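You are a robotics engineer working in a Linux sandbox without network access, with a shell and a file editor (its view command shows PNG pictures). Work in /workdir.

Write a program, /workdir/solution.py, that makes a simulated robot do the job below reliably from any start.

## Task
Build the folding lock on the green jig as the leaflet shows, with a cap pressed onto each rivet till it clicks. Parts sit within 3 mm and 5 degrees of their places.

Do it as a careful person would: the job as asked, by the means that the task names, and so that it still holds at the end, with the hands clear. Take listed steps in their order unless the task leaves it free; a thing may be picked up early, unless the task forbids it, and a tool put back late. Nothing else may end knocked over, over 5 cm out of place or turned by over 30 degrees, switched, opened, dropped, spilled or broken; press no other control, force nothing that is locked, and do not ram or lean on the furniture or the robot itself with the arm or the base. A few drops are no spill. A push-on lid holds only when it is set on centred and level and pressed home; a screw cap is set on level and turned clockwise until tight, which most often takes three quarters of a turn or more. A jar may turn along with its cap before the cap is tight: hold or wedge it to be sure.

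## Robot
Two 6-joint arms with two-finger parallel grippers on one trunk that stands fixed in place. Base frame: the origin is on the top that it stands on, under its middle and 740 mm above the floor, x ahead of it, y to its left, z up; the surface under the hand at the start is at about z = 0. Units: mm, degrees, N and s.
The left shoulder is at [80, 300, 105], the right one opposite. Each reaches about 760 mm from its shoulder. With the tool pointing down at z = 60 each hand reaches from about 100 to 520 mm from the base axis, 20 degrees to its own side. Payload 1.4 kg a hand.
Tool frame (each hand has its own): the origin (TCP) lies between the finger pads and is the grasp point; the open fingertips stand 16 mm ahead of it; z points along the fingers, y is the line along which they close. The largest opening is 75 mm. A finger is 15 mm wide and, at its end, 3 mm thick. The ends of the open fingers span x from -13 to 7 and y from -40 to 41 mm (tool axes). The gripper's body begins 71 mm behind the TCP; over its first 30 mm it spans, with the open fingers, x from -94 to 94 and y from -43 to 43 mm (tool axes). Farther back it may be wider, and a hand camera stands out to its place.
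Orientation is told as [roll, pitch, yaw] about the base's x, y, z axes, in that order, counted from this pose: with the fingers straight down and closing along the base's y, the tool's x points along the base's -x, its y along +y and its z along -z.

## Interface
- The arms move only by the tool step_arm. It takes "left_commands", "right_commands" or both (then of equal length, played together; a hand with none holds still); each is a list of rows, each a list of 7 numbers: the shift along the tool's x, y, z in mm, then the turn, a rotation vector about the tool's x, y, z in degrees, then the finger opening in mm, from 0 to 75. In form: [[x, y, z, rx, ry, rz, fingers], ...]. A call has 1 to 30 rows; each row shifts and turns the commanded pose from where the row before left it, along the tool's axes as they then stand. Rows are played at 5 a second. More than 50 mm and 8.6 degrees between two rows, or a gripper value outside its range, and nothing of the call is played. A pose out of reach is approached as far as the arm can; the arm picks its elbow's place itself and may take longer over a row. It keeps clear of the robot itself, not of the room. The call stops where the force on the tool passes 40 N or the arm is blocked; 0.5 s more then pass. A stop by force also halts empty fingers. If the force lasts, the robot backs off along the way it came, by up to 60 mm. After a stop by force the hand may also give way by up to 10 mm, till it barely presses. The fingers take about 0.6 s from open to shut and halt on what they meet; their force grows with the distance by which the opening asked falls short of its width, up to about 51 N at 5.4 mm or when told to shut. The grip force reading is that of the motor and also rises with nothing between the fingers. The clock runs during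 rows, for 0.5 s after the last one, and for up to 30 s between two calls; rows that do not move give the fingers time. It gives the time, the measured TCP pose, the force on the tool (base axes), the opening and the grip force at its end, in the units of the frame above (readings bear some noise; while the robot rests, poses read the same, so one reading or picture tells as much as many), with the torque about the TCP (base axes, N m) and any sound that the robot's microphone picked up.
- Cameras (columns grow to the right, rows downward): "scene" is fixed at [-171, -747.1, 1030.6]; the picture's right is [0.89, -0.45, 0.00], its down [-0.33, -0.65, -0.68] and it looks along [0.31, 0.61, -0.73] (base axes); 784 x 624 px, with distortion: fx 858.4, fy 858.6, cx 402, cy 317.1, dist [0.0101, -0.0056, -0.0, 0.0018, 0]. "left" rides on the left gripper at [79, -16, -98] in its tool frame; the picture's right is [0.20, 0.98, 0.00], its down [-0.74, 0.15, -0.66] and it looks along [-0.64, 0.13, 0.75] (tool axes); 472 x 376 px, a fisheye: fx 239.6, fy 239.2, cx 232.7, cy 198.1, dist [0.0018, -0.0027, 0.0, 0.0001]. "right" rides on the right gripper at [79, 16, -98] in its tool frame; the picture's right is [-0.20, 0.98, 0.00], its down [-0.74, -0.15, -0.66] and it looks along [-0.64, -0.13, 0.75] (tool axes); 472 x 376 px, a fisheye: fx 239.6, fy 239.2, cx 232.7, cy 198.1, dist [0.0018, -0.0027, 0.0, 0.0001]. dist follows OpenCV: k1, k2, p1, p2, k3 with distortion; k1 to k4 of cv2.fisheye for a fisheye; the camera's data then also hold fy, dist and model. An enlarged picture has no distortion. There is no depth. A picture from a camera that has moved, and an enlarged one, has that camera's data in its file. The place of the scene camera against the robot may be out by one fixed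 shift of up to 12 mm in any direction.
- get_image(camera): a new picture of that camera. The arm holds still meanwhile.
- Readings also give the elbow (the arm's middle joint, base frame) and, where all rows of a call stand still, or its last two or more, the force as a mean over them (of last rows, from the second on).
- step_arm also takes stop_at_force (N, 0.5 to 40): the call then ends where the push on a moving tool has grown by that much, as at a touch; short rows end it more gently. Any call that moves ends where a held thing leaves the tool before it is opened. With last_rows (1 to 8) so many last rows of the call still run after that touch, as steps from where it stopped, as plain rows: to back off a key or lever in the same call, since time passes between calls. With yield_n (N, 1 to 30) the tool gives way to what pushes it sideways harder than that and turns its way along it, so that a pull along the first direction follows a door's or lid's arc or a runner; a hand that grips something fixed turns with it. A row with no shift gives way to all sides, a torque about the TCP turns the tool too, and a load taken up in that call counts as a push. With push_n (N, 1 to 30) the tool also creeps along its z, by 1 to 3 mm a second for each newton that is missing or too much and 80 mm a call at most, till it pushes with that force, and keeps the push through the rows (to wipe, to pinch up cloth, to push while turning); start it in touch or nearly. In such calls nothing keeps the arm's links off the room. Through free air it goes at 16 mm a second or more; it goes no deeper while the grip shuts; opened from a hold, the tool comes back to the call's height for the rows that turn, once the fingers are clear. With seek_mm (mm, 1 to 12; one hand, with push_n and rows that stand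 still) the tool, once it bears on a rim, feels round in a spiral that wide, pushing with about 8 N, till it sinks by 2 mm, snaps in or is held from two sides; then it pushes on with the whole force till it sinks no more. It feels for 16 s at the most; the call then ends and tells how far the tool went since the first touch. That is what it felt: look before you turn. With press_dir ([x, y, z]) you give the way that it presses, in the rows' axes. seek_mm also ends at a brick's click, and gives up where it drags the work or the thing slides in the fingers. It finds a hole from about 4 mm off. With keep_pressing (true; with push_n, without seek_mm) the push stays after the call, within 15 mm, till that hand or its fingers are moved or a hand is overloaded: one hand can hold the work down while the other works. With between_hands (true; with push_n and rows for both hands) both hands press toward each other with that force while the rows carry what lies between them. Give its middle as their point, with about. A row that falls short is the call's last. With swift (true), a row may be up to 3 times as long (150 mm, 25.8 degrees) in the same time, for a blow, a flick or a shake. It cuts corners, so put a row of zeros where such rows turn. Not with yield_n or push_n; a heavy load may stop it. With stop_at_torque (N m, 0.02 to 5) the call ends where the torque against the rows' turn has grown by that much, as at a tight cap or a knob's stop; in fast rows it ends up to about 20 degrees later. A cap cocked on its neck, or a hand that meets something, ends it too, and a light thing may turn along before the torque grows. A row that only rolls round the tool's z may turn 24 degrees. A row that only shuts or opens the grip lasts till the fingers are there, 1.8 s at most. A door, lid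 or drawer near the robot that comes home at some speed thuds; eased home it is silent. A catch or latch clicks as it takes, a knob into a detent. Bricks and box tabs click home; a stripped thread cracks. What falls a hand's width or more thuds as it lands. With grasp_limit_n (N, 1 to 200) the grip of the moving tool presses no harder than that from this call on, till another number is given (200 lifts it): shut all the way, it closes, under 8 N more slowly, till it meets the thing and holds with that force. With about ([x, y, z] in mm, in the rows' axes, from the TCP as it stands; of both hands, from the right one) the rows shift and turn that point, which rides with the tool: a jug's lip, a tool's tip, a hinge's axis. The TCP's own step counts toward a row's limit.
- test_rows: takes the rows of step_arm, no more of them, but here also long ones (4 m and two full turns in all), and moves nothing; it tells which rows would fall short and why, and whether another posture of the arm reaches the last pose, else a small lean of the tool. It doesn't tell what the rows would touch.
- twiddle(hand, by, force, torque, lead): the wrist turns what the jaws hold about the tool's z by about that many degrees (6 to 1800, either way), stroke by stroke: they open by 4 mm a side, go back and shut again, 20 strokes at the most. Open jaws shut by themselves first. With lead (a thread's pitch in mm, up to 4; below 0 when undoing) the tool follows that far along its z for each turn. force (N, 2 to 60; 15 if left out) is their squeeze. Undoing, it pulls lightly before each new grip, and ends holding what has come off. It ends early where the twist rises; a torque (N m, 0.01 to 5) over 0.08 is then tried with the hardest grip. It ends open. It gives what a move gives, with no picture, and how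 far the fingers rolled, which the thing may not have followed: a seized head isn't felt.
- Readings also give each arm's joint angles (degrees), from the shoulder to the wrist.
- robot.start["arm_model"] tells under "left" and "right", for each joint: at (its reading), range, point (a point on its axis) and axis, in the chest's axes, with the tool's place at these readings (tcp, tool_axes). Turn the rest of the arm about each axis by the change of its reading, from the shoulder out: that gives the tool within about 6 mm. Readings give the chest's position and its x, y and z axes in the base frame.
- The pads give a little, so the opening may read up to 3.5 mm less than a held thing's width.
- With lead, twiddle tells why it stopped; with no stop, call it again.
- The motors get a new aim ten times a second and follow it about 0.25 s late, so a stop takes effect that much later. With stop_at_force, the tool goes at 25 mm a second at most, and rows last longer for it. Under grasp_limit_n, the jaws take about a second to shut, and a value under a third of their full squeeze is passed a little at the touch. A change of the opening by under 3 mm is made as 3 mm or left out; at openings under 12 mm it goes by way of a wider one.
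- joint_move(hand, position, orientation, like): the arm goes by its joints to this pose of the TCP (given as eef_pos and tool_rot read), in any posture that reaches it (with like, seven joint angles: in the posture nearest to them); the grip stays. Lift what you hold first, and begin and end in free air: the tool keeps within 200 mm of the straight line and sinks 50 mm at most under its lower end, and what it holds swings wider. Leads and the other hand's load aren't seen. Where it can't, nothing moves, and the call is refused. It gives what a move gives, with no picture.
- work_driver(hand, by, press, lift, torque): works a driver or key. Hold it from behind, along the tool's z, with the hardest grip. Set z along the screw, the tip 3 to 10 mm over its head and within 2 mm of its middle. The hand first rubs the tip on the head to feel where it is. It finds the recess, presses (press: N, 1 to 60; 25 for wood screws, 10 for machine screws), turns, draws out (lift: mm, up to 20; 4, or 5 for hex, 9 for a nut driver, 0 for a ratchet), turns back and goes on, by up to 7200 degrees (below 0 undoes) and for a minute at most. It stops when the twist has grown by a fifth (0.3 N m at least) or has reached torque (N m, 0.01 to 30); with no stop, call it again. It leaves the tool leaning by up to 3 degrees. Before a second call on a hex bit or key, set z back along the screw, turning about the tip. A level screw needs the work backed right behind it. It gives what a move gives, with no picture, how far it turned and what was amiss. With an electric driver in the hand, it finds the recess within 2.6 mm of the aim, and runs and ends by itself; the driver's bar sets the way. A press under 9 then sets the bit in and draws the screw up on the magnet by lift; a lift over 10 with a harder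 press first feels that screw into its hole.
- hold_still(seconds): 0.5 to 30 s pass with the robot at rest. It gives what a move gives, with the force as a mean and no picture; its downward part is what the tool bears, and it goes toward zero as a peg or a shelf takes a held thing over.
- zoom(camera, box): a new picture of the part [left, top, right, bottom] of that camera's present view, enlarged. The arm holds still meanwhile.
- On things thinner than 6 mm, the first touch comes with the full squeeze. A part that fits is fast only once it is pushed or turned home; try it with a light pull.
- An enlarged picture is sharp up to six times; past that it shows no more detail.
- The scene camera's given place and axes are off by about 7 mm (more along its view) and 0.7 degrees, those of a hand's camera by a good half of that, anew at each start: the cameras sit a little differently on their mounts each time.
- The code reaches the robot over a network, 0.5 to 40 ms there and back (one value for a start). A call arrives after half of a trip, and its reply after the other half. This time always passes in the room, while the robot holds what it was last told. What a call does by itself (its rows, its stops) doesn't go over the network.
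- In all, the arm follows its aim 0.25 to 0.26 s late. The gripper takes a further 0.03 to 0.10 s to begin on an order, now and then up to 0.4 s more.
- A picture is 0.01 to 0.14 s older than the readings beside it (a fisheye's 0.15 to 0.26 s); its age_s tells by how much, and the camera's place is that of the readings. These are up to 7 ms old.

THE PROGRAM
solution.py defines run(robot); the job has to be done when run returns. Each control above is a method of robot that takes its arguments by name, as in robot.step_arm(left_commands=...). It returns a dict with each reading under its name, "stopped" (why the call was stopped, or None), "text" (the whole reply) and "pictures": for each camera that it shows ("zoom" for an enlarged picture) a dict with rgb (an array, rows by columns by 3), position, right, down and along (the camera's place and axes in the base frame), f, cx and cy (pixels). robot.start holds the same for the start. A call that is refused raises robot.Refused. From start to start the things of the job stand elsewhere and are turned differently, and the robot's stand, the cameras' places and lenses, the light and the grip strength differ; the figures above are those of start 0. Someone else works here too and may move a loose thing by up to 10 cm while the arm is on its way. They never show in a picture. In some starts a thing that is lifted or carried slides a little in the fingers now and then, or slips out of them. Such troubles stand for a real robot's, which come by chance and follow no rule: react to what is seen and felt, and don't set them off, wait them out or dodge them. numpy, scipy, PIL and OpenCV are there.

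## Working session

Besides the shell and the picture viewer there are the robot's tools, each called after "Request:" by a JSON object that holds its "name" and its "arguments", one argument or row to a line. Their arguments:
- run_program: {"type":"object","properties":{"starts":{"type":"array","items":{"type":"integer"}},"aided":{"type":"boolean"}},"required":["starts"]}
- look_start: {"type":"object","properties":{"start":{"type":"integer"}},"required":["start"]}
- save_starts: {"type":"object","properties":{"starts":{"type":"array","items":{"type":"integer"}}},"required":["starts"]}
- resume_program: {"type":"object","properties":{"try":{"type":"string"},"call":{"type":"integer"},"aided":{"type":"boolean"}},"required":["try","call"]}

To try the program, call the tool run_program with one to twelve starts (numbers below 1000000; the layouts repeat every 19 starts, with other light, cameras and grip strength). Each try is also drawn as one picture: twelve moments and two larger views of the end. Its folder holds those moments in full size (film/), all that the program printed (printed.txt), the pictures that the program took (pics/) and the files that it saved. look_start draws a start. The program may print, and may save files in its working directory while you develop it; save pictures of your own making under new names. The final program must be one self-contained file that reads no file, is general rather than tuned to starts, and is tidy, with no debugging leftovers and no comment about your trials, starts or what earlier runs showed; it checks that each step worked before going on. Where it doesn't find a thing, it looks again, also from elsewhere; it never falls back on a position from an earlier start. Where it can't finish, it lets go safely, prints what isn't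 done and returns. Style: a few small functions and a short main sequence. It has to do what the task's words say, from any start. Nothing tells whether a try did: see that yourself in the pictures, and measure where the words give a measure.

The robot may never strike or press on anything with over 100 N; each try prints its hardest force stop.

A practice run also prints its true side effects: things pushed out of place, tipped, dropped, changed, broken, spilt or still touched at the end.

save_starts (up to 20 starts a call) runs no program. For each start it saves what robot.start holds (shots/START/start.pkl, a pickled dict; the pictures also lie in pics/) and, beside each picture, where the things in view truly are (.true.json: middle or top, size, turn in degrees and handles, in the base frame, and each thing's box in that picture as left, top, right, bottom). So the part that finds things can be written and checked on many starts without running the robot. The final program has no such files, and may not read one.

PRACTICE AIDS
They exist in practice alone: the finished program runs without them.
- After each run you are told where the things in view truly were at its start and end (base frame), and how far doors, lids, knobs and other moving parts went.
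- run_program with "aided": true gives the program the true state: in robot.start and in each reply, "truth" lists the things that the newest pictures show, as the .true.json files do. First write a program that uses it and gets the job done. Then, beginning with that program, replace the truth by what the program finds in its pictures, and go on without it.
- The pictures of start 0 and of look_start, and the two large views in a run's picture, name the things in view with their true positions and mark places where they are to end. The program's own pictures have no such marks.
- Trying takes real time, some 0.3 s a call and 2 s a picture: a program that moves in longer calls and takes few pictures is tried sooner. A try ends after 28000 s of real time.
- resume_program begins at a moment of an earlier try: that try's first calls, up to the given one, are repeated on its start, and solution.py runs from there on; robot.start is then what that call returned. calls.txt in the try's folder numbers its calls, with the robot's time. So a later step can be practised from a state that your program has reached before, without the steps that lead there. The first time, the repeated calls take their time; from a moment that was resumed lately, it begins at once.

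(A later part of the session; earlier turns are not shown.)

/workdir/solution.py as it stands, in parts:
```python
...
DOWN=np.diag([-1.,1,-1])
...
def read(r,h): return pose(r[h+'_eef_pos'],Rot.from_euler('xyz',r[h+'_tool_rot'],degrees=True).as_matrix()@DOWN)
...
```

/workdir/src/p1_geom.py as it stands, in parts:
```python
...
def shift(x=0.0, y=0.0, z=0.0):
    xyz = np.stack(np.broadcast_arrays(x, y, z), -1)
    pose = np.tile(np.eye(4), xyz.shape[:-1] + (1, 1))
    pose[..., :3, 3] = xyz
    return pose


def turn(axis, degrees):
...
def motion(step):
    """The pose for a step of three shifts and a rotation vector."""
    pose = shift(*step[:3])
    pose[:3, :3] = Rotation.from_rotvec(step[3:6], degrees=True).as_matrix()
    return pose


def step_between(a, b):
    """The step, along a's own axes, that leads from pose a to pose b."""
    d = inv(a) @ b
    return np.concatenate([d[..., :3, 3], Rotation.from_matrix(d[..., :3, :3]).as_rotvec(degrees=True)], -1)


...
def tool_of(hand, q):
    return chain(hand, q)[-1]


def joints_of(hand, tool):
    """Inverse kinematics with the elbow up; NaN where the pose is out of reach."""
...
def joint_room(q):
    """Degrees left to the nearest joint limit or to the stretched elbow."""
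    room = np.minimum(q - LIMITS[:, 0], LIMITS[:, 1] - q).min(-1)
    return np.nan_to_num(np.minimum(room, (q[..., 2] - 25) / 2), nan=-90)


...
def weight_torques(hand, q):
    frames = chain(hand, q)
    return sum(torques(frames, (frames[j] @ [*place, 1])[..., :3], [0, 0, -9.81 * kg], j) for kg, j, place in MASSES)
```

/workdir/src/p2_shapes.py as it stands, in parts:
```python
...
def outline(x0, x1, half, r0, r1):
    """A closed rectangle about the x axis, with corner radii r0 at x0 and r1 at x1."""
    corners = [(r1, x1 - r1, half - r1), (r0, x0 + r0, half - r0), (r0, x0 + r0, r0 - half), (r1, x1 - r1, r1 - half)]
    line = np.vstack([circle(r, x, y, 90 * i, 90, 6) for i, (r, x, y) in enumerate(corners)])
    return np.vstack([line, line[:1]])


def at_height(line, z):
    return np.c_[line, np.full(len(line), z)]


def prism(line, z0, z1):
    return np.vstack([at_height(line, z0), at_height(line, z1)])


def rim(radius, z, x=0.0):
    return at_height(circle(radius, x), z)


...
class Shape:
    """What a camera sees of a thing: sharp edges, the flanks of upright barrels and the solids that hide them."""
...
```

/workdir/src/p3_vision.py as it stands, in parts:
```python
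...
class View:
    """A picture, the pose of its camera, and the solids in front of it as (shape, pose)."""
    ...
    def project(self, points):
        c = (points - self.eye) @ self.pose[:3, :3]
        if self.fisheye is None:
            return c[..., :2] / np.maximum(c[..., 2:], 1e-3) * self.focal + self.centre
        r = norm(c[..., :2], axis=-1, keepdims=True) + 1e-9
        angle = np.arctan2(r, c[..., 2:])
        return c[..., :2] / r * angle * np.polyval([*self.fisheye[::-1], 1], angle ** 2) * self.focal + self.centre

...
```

View /workdir/tmp/m1.png

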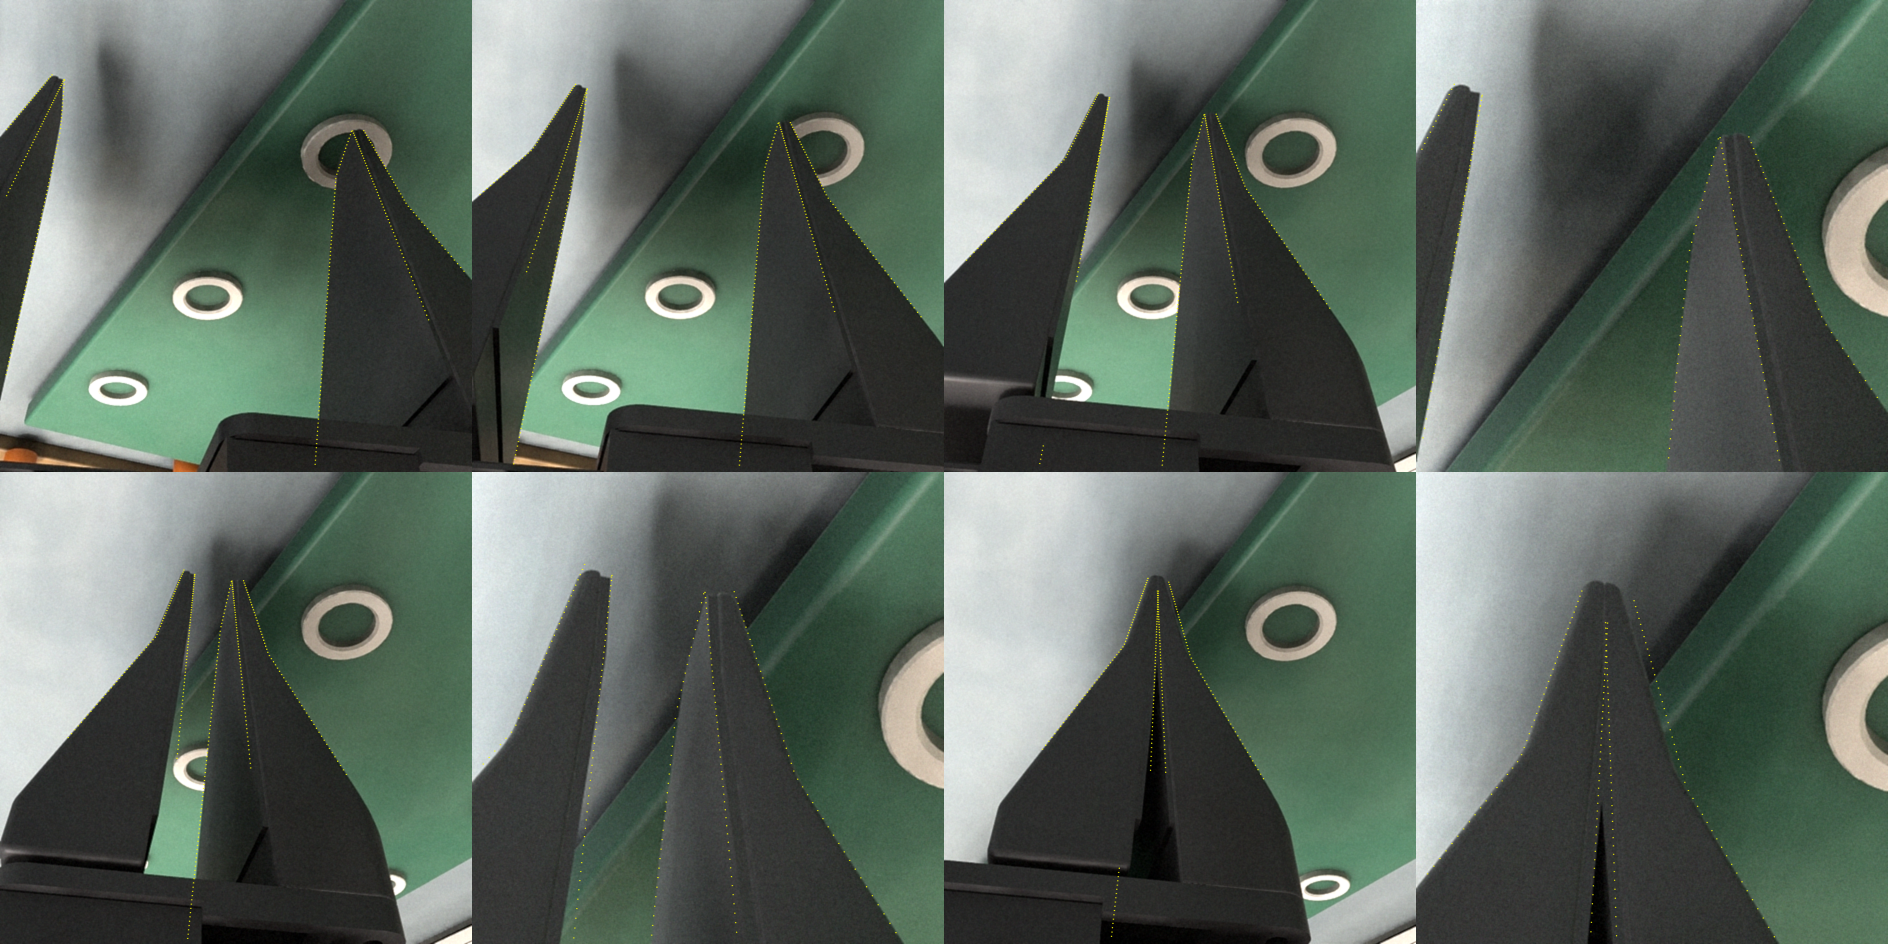

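```bash
cd /workdir && python - <<'E'
s=open('src/p2_shapes.py').read()
s+='''def lathe(profile):
    return np.vstack([rim(radius, z) for radius, z in profile])


def rivet_shape():
    rims = [(8, 0.45), (8, 3.6), (5, 3.6), (5, 20.2), (5, 21.2), (5, 23.15), (3.4, 24.85)]
    return Shape([rim(*r) for r in rims], [lathe(rims[:2]), lathe(rims[2:])], [(8, 0.4, 3.6), (5, 3.6, 20)], 0.8)


def cap_shape():
    rims = [(9, 0), (9, 10.65), (7.66, 12.6)]
    return Shape([rim(*r) for r in (rims[0], rims[2], (5.9, 0))], [lathe(rims)], [(9, 0, 10.65)], 0.8)


def link_shape():
    """Along x, with the square end at +x."""
    side = outline(-75.1, 75.15, 11.9, 11.8, 5.9)
    holes = [rim(6.1, 7, x) for x in (-PITCH / 2, PITCH / 2)]
    return Shape([at_height(side, 0.4), at_height(side, 6.6), *holes], [prism(side, 0.4, 6.6)], spacing=1.5)


def head_shape():
    """Along x, with the tongue at +x."""
    body, tongue = outline(-39.2, 36, 19.6, 3, 3), outline(36, 72, 12, 0.01, 11.99)
    edges = [at_height(body, 1.9), at_height(body, 26.4), at_height(tongue, 17.5), rim(6.03, 17.5, 60), rim(8.95, 30.6, -19.3)]
    return Shape(edges, [prism(body, 1.9, 26.4), prism(tongue, 10.5, 17.5)], spacing=1.5)


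def post_shape():
    rims = [(11, 0), (11, 10.5), (5, 10.5), (5, 21.5), (3.4, 23.15)]
    return Shape([rim(*r) for r in rims], [lathe(rims[:2]), lathe(rims[2:])], [(11, 0, 10.5), (5, 10.5, 21.5)])


def slab(length, width, z0, z1, spacing, margin=-0.15):
    side = outline(-length / 2, length / 2, width / 2, 1, 1)
    return Shape([at_height(side, z0), at_height(side, z1)], [prism(side, z0, z1)], spacing=spacing, margin=margin)


def finger_shape(side, margin):
    front, tip, heel, back = (10.3, 1.3, -45), (7, -0.2, 16), (-3.6, -0.2, 16), (-60.4, 2.5, -50)
    nail, knee, top = (7.7, 2.6, 16), (7.9, 7.3, -11.6), (8.4, 19.7, -42)
    waist = [knee, (-22, 7.3, -11.6), (8.5, 0.5, -11.6), (-27.3, 0.9, -11.6)]
    solids = [[tip, heel, nail, (-3.6, 2.6, 16), *waist],
              [*waist, front, back, top, (-45, 19.7, -42), (12, 25, -62), (12, 2, -62), (-70, 25, -62), (-70, 3, -62)]]
    edges = [[front, tip], [tip, heel], [heel, (-43.4, 1.7, -30.2)], [nail, knee], [knee, top]]
    return Shape(*([np.array(c) * [1, side, 1] for c in group] for group in (edges, solids)), margin=margin)


PITCH = np.hypot(40, 120)
BOARD = 14.0  # the height of the jig's top
PINS = np.array([(-72 + 40 * i, 60 * (-1) ** i, BOARD) for i in range(7)])  # six rings and the post
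RING = Shape([rim(13, 2.7), rim(13, 0), rim(9.05, 2.7), rim(8.35, 1.9)],
             [lathe([(13, 0), (13, 1.9)])])
JIG = ([(RING, shift(*pin)) for pin in PINS[:6]] + [(post_shape(), shift(*PINS[6])), (slab(379, 169, 0.7, 13.3, 5), shift())]
       + [(slab(19.4, 4, 0, 3.8, 1.5), shift(-162, 60 + y, BOARD)) for y in (-23, 23)])
FINGERS = {margin: [finger_shape(side, margin) for side in (-1, 1)] for margin in (-0.05, 0.8)}
PALM = slab(108, 140, -140, -60, 50)


def fingers(opening, margin=0.8):
    return [(shape, shift(y=side * opening / 2)) for shape, side in zip(FINGERS[margin], (-1, 1))]


def moved(pose, pieces):
    return [(shape, pose @ place) for shape, place in pieces]


'''
open('src/p2_shapes.py','w').write(s)
E
cat > src/p4_arm.py <<'E'
# ---------------------------------------------------------------- the arms

class Trouble(Exception):
    """A step has not worked."""


# What is unknown about an arm, with its likely size: joint zeros, sag per N m, gains, play and the camera's mount.
ERRORS = np.r_[[3.0] * 6, 0, 0.3, 0.5, 0.7, 0.7, 0, [0.01] * 6, 0.15, 0, 0, 0, 0.15, 0.15, [5.0] * 3, [0.5] * 3]
MID_JOINTS = np.array([0, 20, 95, 65, 0, 0])
PLAY = 0.12


class Arm:
    def __init__(self, robot, hand):
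        self.robot, self.hand = robot, hand
        self.errors = np.zeros(len(ERRORS))
        self.lens = robot.start["pictures"][hand]
        self.q, self.lag = None, np.zeros(6)
        self.take(robot.start)
        self.aim, self.grip = self.q, 75.0
        camera = shift(*self.lens["position"])
        camera[:3, :3] = Rotation.from_matrix(np.array([self.lens[k] for k in ("right", "down", "along")]).T).as_matrix()
        self.mount = inv(tool_of(hand, self.q)) @ camera

    def take(self, reply):
        """Notes the readings of a reply."""
        pose = shift(*reply[self.hand + "_eef_pos"])
        pose[:3, :3] = Rotation.from_euler("xyz", reply[self.hand + "_tool_rot"], degrees=True).as_matrix()
        q = joints_of(self.hand, pose @ DOWN)
        if self.q is not None:
            self.lag = np.clip(self.lag - (q - self.q) / PLAY, -1, 1)
        self.q, self.opening, self.reply = q, reply[self.hand + "_opening"], reply

    def bend(self, q, lag=0.0, errors=None):
        """How far the joints truly are from their readings."""
        zero, sag, gain, play = (self.errors if errors is None else errors)[:24].reshape(4, 6)
        return zero + sag * weight_torques(self.hand, q) + gain * (q - MID_JOINTS) + play * lag

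    def camera_mount(self, errors=None):
        step = (self.errors if errors is None else errors)[24:]
        return shift(*step[:3]) @ self.mount @ motion(np.r_[0, 0, 0, step[3:]])

    @property
    def tool(self):
        return tool_of(self.hand, self.q + self.bend(self.q, self.lag))

    def motors_for(self, tool):
        q = joints_of(self.hand, tool)
        return q - self.bend(q - self.bend(q))

    def rows(self, start, aims):
        poses = tool_of(self.hand, np.array([start, *aims]))
        return [[*map(float, step), float(self.grip)] for step in step_between(poses[:-1], poses[1:])]

    def play(self, aims):
        """Sends one row for each aim of the joints."""
        for first in range(0, len(aims), 30):
            some = aims[first:first + 30]
            self.take(self.robot.step_arm(**{self.hand + "_commands": self.rows(self.aim, some)}))
            self.aim = some[-1]
            if self.reply["stopped"] or "out of reach" in self.reply["text"]:
                self.aim = self.q
                raise Trouble(self.reply["stopped"] or "the arm fell short")

    def ramp(self, start, end, stride):
        """Aims from start to end, at most `stride` mm apart."""
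        poses = tool_of(self.hand, np.linspace(start, end, 9))
        step = step_between(poses[:-1], poses[1:])
        count = 8 * max(norm(step[:, :3], axis=1).max() / stride, norm(step[:, 3:], axis=1).max() / min(7, stride / 2))
        return list(np.linspace(start, end, int(count) + 2)[1:])

    def follow(self, way, stride=35.0, rest=1):
        aims = [self.aim]
        for q in way:
            aims += self.ramp(aims[-1], q, stride)
        self.play(aims[1:] + aims[-1:] * rest)

    def set_grip(self, opening):
        self.grip = opening
        self.play([self.aim] * 3)

    def view(self, picture):
        view = View(picture, self.tool @ self.camera_mount(), moved(self.tool, [*fingers(self.opening), (PALM, shift(-40))]))
        view.arm, view.q, view.lag, view.tool = self, self.q, self.lag, self.tool
        return view

    def look(self):
        return self.view(self.robot.get_image(camera=self.hand)["pictures"][self.hand])

    def zoom(self, points, border=6.0):
        """An enlarged picture of some points, with a border in mm around them."""
        whole = View(self.lens, self.tool @ self.camera_mount())
        pixels = whole.project(points)
        low, high = pixels.min(0), pixels.max(0)
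        half = np.clip((high - low).max() / 2 + border * whole.focal[0] / norm(points - whole.eye, axis=1).min(), 38, 150)
        middle = np.clip((low + high) / 2, half, np.array(whole.rgb.shape[1::-1]) - 1 - half)
        box = [int(v) for v in np.r_[middle - half, middle + half]]
        return self.view(self.robot.zoom(camera=self.hand, box=box)["pictures"]["zoom"])


def pointing(x, y, z, yaw=0.0, pitch=0.0, roll=0.0):
    """A tool pose; a positive pitch raises the camera."""
    return shift(x, y, z) @ turn(Z, yaw) @ turn(Y, pitch) @ turn(X, roll) @ DOWN


E
cat > dev/log.py <<'E'
import pickle as _pickle
np.set_printoptions(precision=2,suppress=True,linewidth=200)
class Log:
    def __init__(s,robot): s.r=robot;s.log=[];s.Refused=robot.Refused;s.start=robot.start;s.tag=None;s.log.append(('start',{},s.strip(robot.start),None))
    def strip(s,r): return {k:(v if k!='pictures' else {c:{a:b for a,b in p.items() if a!='rgb'} for c,p in v.items()}) for k,v in r.items()}
    def __getattr__(s,n):
        def f(**k):
            r=getattr(s.r,n)(**k);s.log.append((n,k,s.strip(r),s.tag));return r
        return f
    def save(s): _pickle.dump(s.log,open('log.pkl','wb'))
E
cat > dev/e7.py <<'E'
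SURVEY=[(330,300,0),(380,310,50),(290,320,90),(300,300,-85),(290,140,35),(260,130,-40),(230,60,-110)]
def run(robot):
    robot=Log(robot)
    try:
        for h,s in(('right',-1),('left',1)):
            a=Arm(robot,h)
            for x,y,yaw in SURVEY:
                a.follow([a.motors_for(pointing(x,s*y,140,s*yaw,-4))],rest=2);a.look()
            a.follow([a.motors_for(pointing(280,s*340,140,s*10,-4))])
    finally: robot.save()
E
python - <<'E'
exec(open('/workdir/dev/lib.py').read())
for x,y,yaw in [(330,300,0),(380,310,50),(290,320,90),(300,300,-85),(290,140,35),(260,130,-40),(230,60,-110)]:
    q=joints_of('left',pointing(x,y,140,yaw,-4));print(q,joint_room(q))
E
cat src/p*.py dev/log.py dev/e7.py > solution.py
```

```text
[ 0.    5.51 94.84 75.65 -0.    0.  ] 12.350969975337023
[ 5.82 14.84 83.77 78.53  2.79 44.11] 9.474776729067742
[ 12.81  -8.05 108.05  79.11   3.9   77.16] 8.88532007067488
[ -7.55  -6.08 106.33  78.88  -3.9  -77.42] 9.121758874802666
[-28.88   4.08  96.36  77.79   3.59  63.83] 10.205838430105345
[-40.32   3.86  96.63  75.51   0.02   0.32] 12.491672990530972
[-59.55   8.42  91.54  77.49  -3.08 -50.39] 10.506216645330667
```

```bash
cd /workdir && ls -la . src dev && cat src/p1_geom.py src/p2_shapes.py
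```

```text
.:
total 96
drwxr-xr-x  9 agent agent  4096 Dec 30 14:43 .
drwxr-xr-x 22 root  root   4096 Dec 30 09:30 ..
-rw-r--r--  1 agent agent  1813 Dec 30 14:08 an1.py
-rw-r--r--  1 agent agent  1738 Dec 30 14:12 an2.py
-rw-r--r--  1 agent agent  2017 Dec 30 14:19 an3.py
-rw-r--r--  1 agent agent  1713 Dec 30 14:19 an4.py
-rw-r--r--  1 agent agent  1759 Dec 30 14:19 an4b.py
-rw-r--r--  1 agent agent   880 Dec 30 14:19 an5.py
drwxr-xr-x  2 agent agent  4096 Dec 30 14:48 dev
-rw-r--r--  1 agent agent   672 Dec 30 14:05 mont.py
drwxr-xr-x  2 agent agent  4096 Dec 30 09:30 pics
drwxr-xr-x 12 agent agent  4096 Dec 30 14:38 runs
drwxr-xr-x 40 agent agent  4096 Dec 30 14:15 shots
-rw-r--r--  1 agent agent   686 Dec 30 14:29 showlog.py
-rw-r--r--  1 agent agent 25197 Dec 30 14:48 solution.py
drwxr-xr-x  2 agent agent  4096 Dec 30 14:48 src
drwxr-xr-x  3 agent agent  4096 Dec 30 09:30 start0
drwxr-xr-x  2 agent agent  4096 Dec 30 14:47 tmp

dev:
total 60
drwxr-xr-x 2 agent agent 4096 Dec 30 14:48 .
drwxr-xr-x 9 agent agent 4096 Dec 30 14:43 ..
-rw-r--r-- 1 agent agent 3699 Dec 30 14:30 base.py
-rw-r--r-- 1 agent agent 2540 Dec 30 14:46 dims.py
-rw-r--r-- 1 agent agent 1304 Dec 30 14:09 e1.py
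-rw-r--r-- 1 agent agent 2239 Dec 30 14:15 e2.py
-rw-r--r-- 1 agent agent 1559 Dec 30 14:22 e3.py
-rw-r--r-- 1 agent agent 3167 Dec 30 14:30 e4.py
-rw-r--r-- 1 agent agent 2032 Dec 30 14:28 e4lib.py
-rw-r--r-- 1 agent agent  880 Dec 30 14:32 e5.py
-rw-r--r-- 1 agent agent 2797 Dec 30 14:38 e6.py
-rw-r--r-- 1 agent agent  438 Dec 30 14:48 e7.py
-rw-r--r-- 1 agent agent 1718 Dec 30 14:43 lib.py
-rw-r--r-- 1 agent agent  594 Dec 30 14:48 log.py
-rw-r--r-- 1 agent agent 2334 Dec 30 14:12 vis0.py

src:
total 44
drwxr-xr-x 2 agent agent 4096 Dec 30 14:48 .
drwxr-xr-x 9 agent agent 4096 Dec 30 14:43 ..
-rw-r--r-- 1 agent agent 4424 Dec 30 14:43 p1_geom.py
-rw-r--r-- 1 agent agent 6162 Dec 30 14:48 p2_shapes.py
-rw-r--r-- 1 agent agent 8845 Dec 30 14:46 p3_vision.py
-rw-r--r-- 1 agent agent 4734 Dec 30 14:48 p4_arm.py
"""Builds the folding lock on its jig. Poses are 4 x 4 matrices; units are mm, degrees and N."""
import heapq
from dataclasses import dataclass

import cv2
import numpy as np
from scipy.optimize import least_squares
from scipy.spatial import ConvexHull
from scipy.spatial.transform import Rotation

# ---------------------------------------------------------------- poses and kinematics

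X, Y, Z = 0, 1, 2
inv = np.linalg.inv
norm = np.linalg.norm


def shift(x=0.0, y=0.0, z=0.0):
    xyz = np.stack(np.broadcast_arrays(x, y, z), -1)
    pose = np.tile(np.eye(4), xyz.shape[:-1] + (1, 1))
    pose[..., :3, 3] = xyz
    return pose


def turn(axis, degrees):
    angle = np.radians(degrees)
    i, j = (axis + 1) % 3, (axis + 2) % 3
    pose = np.tile(np.eye(4), np.shape(angle) + (1, 1))
    pose[..., i, i] = pose[..., j, j] = np.cos(angle)
    pose[..., j, i], pose[..., i, j] = np.sin(angle), -np.sin(angle)
    return pose


def motion(step):
    """The pose for a step of three shifts and a rotation vector."""
    pose = shift(*step[:3])
    pose[:3, :3] = Rotation.from_rotvec(step[3:6], degrees=True).as_matrix()
    return pose


def step_between(a, b):
    """The step, along a's own axes, that leads from pose a to pose b."""
    d = inv(a) @ b
    return np.concatenate([d[..., :3, 3], Rotation.from_matrix(d[..., :3, :3]).as_rotvec(degrees=True)], -1)


def carry(pose, points):
    return np.asarray(points, float) @ np.swapaxes(pose[..., :3, :3], -1, -2) + (
        pose[..., None, :3, 3] if pose.ndim > 2 else pose[:3, 3])


def heading(vector):
    return np.degrees(np.arctan2(vector[..., 1], vector[..., 0]))


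def angle_between(a, b):
    return np.degrees(np.arccos(np.clip(np.sum(a * b, -1), -1, 1)))


DOWN = turn(Y, 180)
SHOULDER = {"left": np.array([60.0, 300, 105]), "right": np.array([60.0, -300, 105])}
JOINTS = [((0, 0, 0), Z, 0), ((20, 0, 0), Y, 0), ((0, 0, 264), Y, -90),
          ((245, 0, 60), Y, -90), ((0, 0, -74), X, 0), ((0, 0, 0), Z, 0)]
WRIST_TO_TCP = np.array([44, 0, 166.3])
LIMITS = np.array([[-148, 148], [-88, 118], [2, 175], [-88, 88], [-88, 88], [-118, 118]])
STIFFNESS = np.array([80, 80, 80, 20, 10, 10.0])  # N m per radian
MASSES = [(1.5, 1, (0, 0, 132)), (1.0, 2, (122, 0, 30)), (0.47, 3, (0, 0, -37)),
          (0.4, 4, (0, 0, 0)), (0.7, 5, (0, 0, -65))]  # kg, joint, place


def chain(hand, q):
    """The frames of the six joints and of the tool."""
    frames = [shift(*SHOULDER[hand])]
    for (offset, axis, zero), angle in zip(JOINTS, np.moveaxis(q, -1, 0)):
        frames.append(frames[-1] @ shift(*offset) @ turn(axis, angle + zero))
    return frames[1:] + [frames[-1] @ DOWN @ shift(*WRIST_TO_TCP)]


def tool_of(hand, q):
    return chain(hand, q)[-1]


def joints_of(hand, tool):
    """Inverse kinematics with the elbow up; NaN where the pose is out of reach."""
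    wrist = tool[..., :3, 3] - tool[..., :3, :3] @ WRIST_TO_TCP - SHOULDER[hand]
    swing = heading(wrist)
    m = turn(Z, -swing) @ tool @ DOWN
    pitch = np.arctan2(m[..., 0, 2], m[..., 2, 2])
    x = np.hypot(wrist[..., 0], wrist[..., 1]) - 20 + 74 * np.sin(pitch)
    z = wrist[..., 2] + 74 * np.cos(pitch)
    upper, fore, span = 264, np.hypot(245, 60), np.hypot(x, z)
    with np.errstate(invalid="ignore"):
        lift = np.arctan2(x, z) - np.arccos((upper ** 2 + span ** 2 - fore ** 2) / (2 * upper * span))
        elbow = np.arccos((span ** 2 - upper ** 2 - fore ** 2) / (2 * upper * fore)) + np.arctan2(60, 245)
    return np.degrees(np.stack([np.radians(swing), lift, elbow, pitch + np.pi - lift - elbow,
                                -np.arcsin(np.clip(m[..., 1, 2], -1, 1)), np.arctan2(m[..., 1, 0], m[..., 1, 1])], -1))


def joint_room(q):
    """Degrees left to the nearest joint limit or to the stretched elbow."""
    room = np.minimum(q - LIMITS[:, 0], LIMITS[:, 1] - q).min(-1)
    return np.nan_to_num(np.minimum(room, (q[..., 2] - 25) / 2), nan=-90)


def torques(frames, point, force, last=5):
    """The joint torques in N m from a force at a point that rides on the joint `last`."""
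    return np.stack([(j <= last) * np.sum(frames[j][..., :3, axis] * np.cross(point - frames[j][..., :3, 3], force), -1)
                     for j, (_, axis, _) in enumerate(JOINTS)], -1) / 1000


def weight_torques(hand, q):
    frames = chain(hand, q)
    return sum(torques(frames, (frames[j] @ [*place, 1])[..., :3], [0, 0, -9.81 * kg], j) for kg, j, place in MASSES)


# ---------------------------------------------------------------- shapes of the things

def circle(radius, x=0.0, y=0.0, start=0, sweep=360, count=24):
    a = np.radians(start + np.linspace(0, sweep, count + 1))
    return np.c_[x + radius * np.cos(a), y + radius * np.sin(a)]


def outline(x0, x1, half, r0, r1):
    """A closed rectangle about the x axis, with corner radii r0 at x0 and r1 at x1."""
    corners = [(r1, x1 - r1, half - r1), (r0, x0 + r0, half - r0), (r0, x0 + r0, r0 - half), (r1, x1 - r1, r1 - half)]
    line = np.vstack([circle(r, x, y, 90 * i, 90, 6) for i, (r, x, y) in enumerate(corners)])
    return np.vstack([line, line[:1]])


def at_height(line, z):
    return np.c_[line, np.full(len(line), z)]


def prism(line, z0, z1):
    return np.vstack([at_height(line, z0), at_height(line, z1)])


def rim(radius, z, x=0.0):
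    return at_height(circle(radius, x), z)


def faces(corners, margin):
    """The planes of the convex hull of some corners, moved outward by a margin."""
    return np.unique(ConvexHull(corners).equations.round(5), axis=0) - [0, 0, 0, margin]


class Shape:
    """What a camera sees of a thing: sharp edges, the flanks of upright barrels and the solids that hide them."""

    def __init__(self, edges, solids=(), barrels=(), spacing=1.0, margin=-0.15):
        points, tangents = [], []
        for line in edges:
            run = np.r_[0, np.cumsum(norm(np.diff(line, axis=0), axis=1))]
            marks = np.arange(spacing / 2, run[-1], spacing)
            before, here, after = (np.stack([np.interp(marks + d, run, c) for c in line.T], -1) for d in (-0.4, 0, 0.4))
            points.append(here)
            tangents.append((after - before) / norm(after - before, axis=1, keepdims=True))
        self.points, self.tangents = np.vstack(points), np.vstack(tangents)
        self.flanks = np.array([(r, z) for r, z0, z1 in barrels for z in np.arange(z0 + 0.5, z1, spacing)]).reshape(-1, 2)
        self.hulls = [faces(corners, margin) for corners in solids]
        self.corners = np.vstack([*solids, self.points])
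        self.spacing = spacing

    def edges(self, eye):
        """Edge points and their tangents for an eye given in the shape's own frame."""
        radius, z = np.tile(self.flanks, (2, 1)).T
        side = np.repeat([1, -1], len(self.flanks))
        a = np.radians(heading(eye)) + side * np.arccos(np.minimum(1, radius / norm(eye[:2])))
        return (np.vstack([self.points, np.c_[radius * np.cos(a), radius * np.sin(a), z]]),
                np.vstack([self.tangents, np.tile([0, 0, 1.0], (len(z), 1))]))

    def hides(self, points, eye):
        """Which points lie behind the shape, all in its own frame."""
        hidden = np.zeros(len(points), bool)
        for planes in self.hulls:
            depth = points @ planes[:, :3].T + planes[:, 3]
            fall = depth - (planes[:, :3] @ eye + planes[:, 3]) + 1e-9
            t = depth / fall
            hidden |= np.where(fall > 0, t, 0).max(1, initial=0) < np.where(fall < 0, t, 1).min(1, initial=1)
        return hidden


def lathe(profile):
    return np.vstack([rim(radius, z) for radius, z in profile])


def rivet_shape():
    rims = [(8, 0.45), (8, 3.6), (5, 3.6), (5, 20.2), (5, 21.2), (5, 23.15), (3.4, 24.85)]
    return Shape([rim(*r) for r in rims], [lathe(rims[:2]), lathe(rims[2:])], [(8, 0.4, 3.6), (5, 3.6, 20)], 0.8)


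def cap_shape():
    rims = [(9, 0), (9, 10.65), (7.66, 12.6)]
    return Shape([rim(*r) for r in (rims[0], rims[2], (5.9, 0))], [lathe(rims)], [(9, 0, 10.65)], 0.8)


def link_shape():
    """Along x, with the square end at +x."""
    side = outline(-75.1, 75.15, 11.9, 11.8, 5.9)
    holes = [rim(6.1, 7, x) for x in (-PITCH / 2, PITCH / 2)]
    return Shape([at_height(side, 0.4), at_height(side, 6.6), *holes], [prism(side, 0.4, 6.6)], spacing=1.5)


def head_shape():
    """Along x, with the tongue at +x."""
    body, tongue = outline(-39.2, 36, 19.6, 3, 3), outline(36, 72, 12, 0.01, 11.99)
    edges = [at_height(body, 1.9), at_height(body, 26.4), at_height(tongue, 17.5), rim(6.03, 17.5, 60), rim(8.95, 30.6, -19.3)]
    return Shape(edges, [prism(body, 1.9, 26.4), prism(tongue, 10.5, 17.5)], spacing=1.5)


def post_shape():
    rims = [(11, 0), (11, 10.5), (5, 10.5), (5, 21.5), (3.4, 23.15)]
    return Shape([rim(*r) for r in rims], [lathe(rims[:2]), lathe(rims[2:])], [(11, 0, 10.5), (5, 10.5, 21.5)])


def slab(length, width, z0, z1, spacing, margin=-0.15):
    side = outline(-length / 2, length / 2, width / 2, 1, 1)
    return Shape([at_height(side, z0), at_height(side, z1)], [prism(side, z0, z1)], spacing=spacing, margin=margin)


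def finger_shape(side, margin):
    front, tip, heel, back = (10.3, 1.3, -45), (7, -0.2, 16), (-3.6, -0.2, 16), (-60.4, 2.5, -50)
    nail, knee, top = (7.7, 2.6, 16), (7.9, 7.3, -11.6), (8.4, 19.7, -42)
    waist = [knee, (-22, 7.3, -11.6), (8.5, 0.5, -11.6), (-27.3, 0.9, -11.6)]
    solids = [[tip, heel, nail, (-3.6, 2.6, 16), *waist],
              [*waist, front, back, top, (-45, 19.7, -42), (12, 25, -62), (12, 2, -62), (-70, 25, -62), (-70, 3, -62)]]
    edges = [[front, tip], [tip, heel], [heel, (-43.4, 1.7, -30.2)], [nail, knee], [knee, top]]
    return Shape(*([np.array(c) * [1, side, 1] for c in group] for group in (edges, solids)), margin=margin)


PITCH = np.hypot(40, 120)
BOARD = 14.0  # the height of the jig's top
PINS = np.array([(-72 + 40 * i, 60 * (-1) ** i, BOARD) for i in range(7)])  # six rings and the post
RING = Shape([rim(13, 2.7), rim(13, 0), rim(9.05, 2.7), rim(8.35, 1.9)],
             [lathe([(13, 0), (13, 1.9)])])
JIG = ([(RING, shift(*pin)) for pin in PINS[:6]] + [(post_shape(), shift(*PINS[6])), (slab(379, 169, 0.7, 13.3, 5), shift())]
       + [(slab(19.4, 4, 0, 3.8, 1.5), shift(-162, 60 + y, BOARD)) for y in (-23, 23)])
FINGERS = {margin: [finger_shape(side, margin) for side in (-1, 1)] for margin in (-0.05, 0.8)}
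PALM = slab(108, 140, -140, -60, 50)


def fingers(opening, margin=0.8):
    return [(shape, shift(y=side * opening / 2)) for shape, side in zip(FINGERS[margin], (-1, 1))]


def moved(pose, pieces):
    return [(shape, pose @ place) for shape, place in pieces]
```

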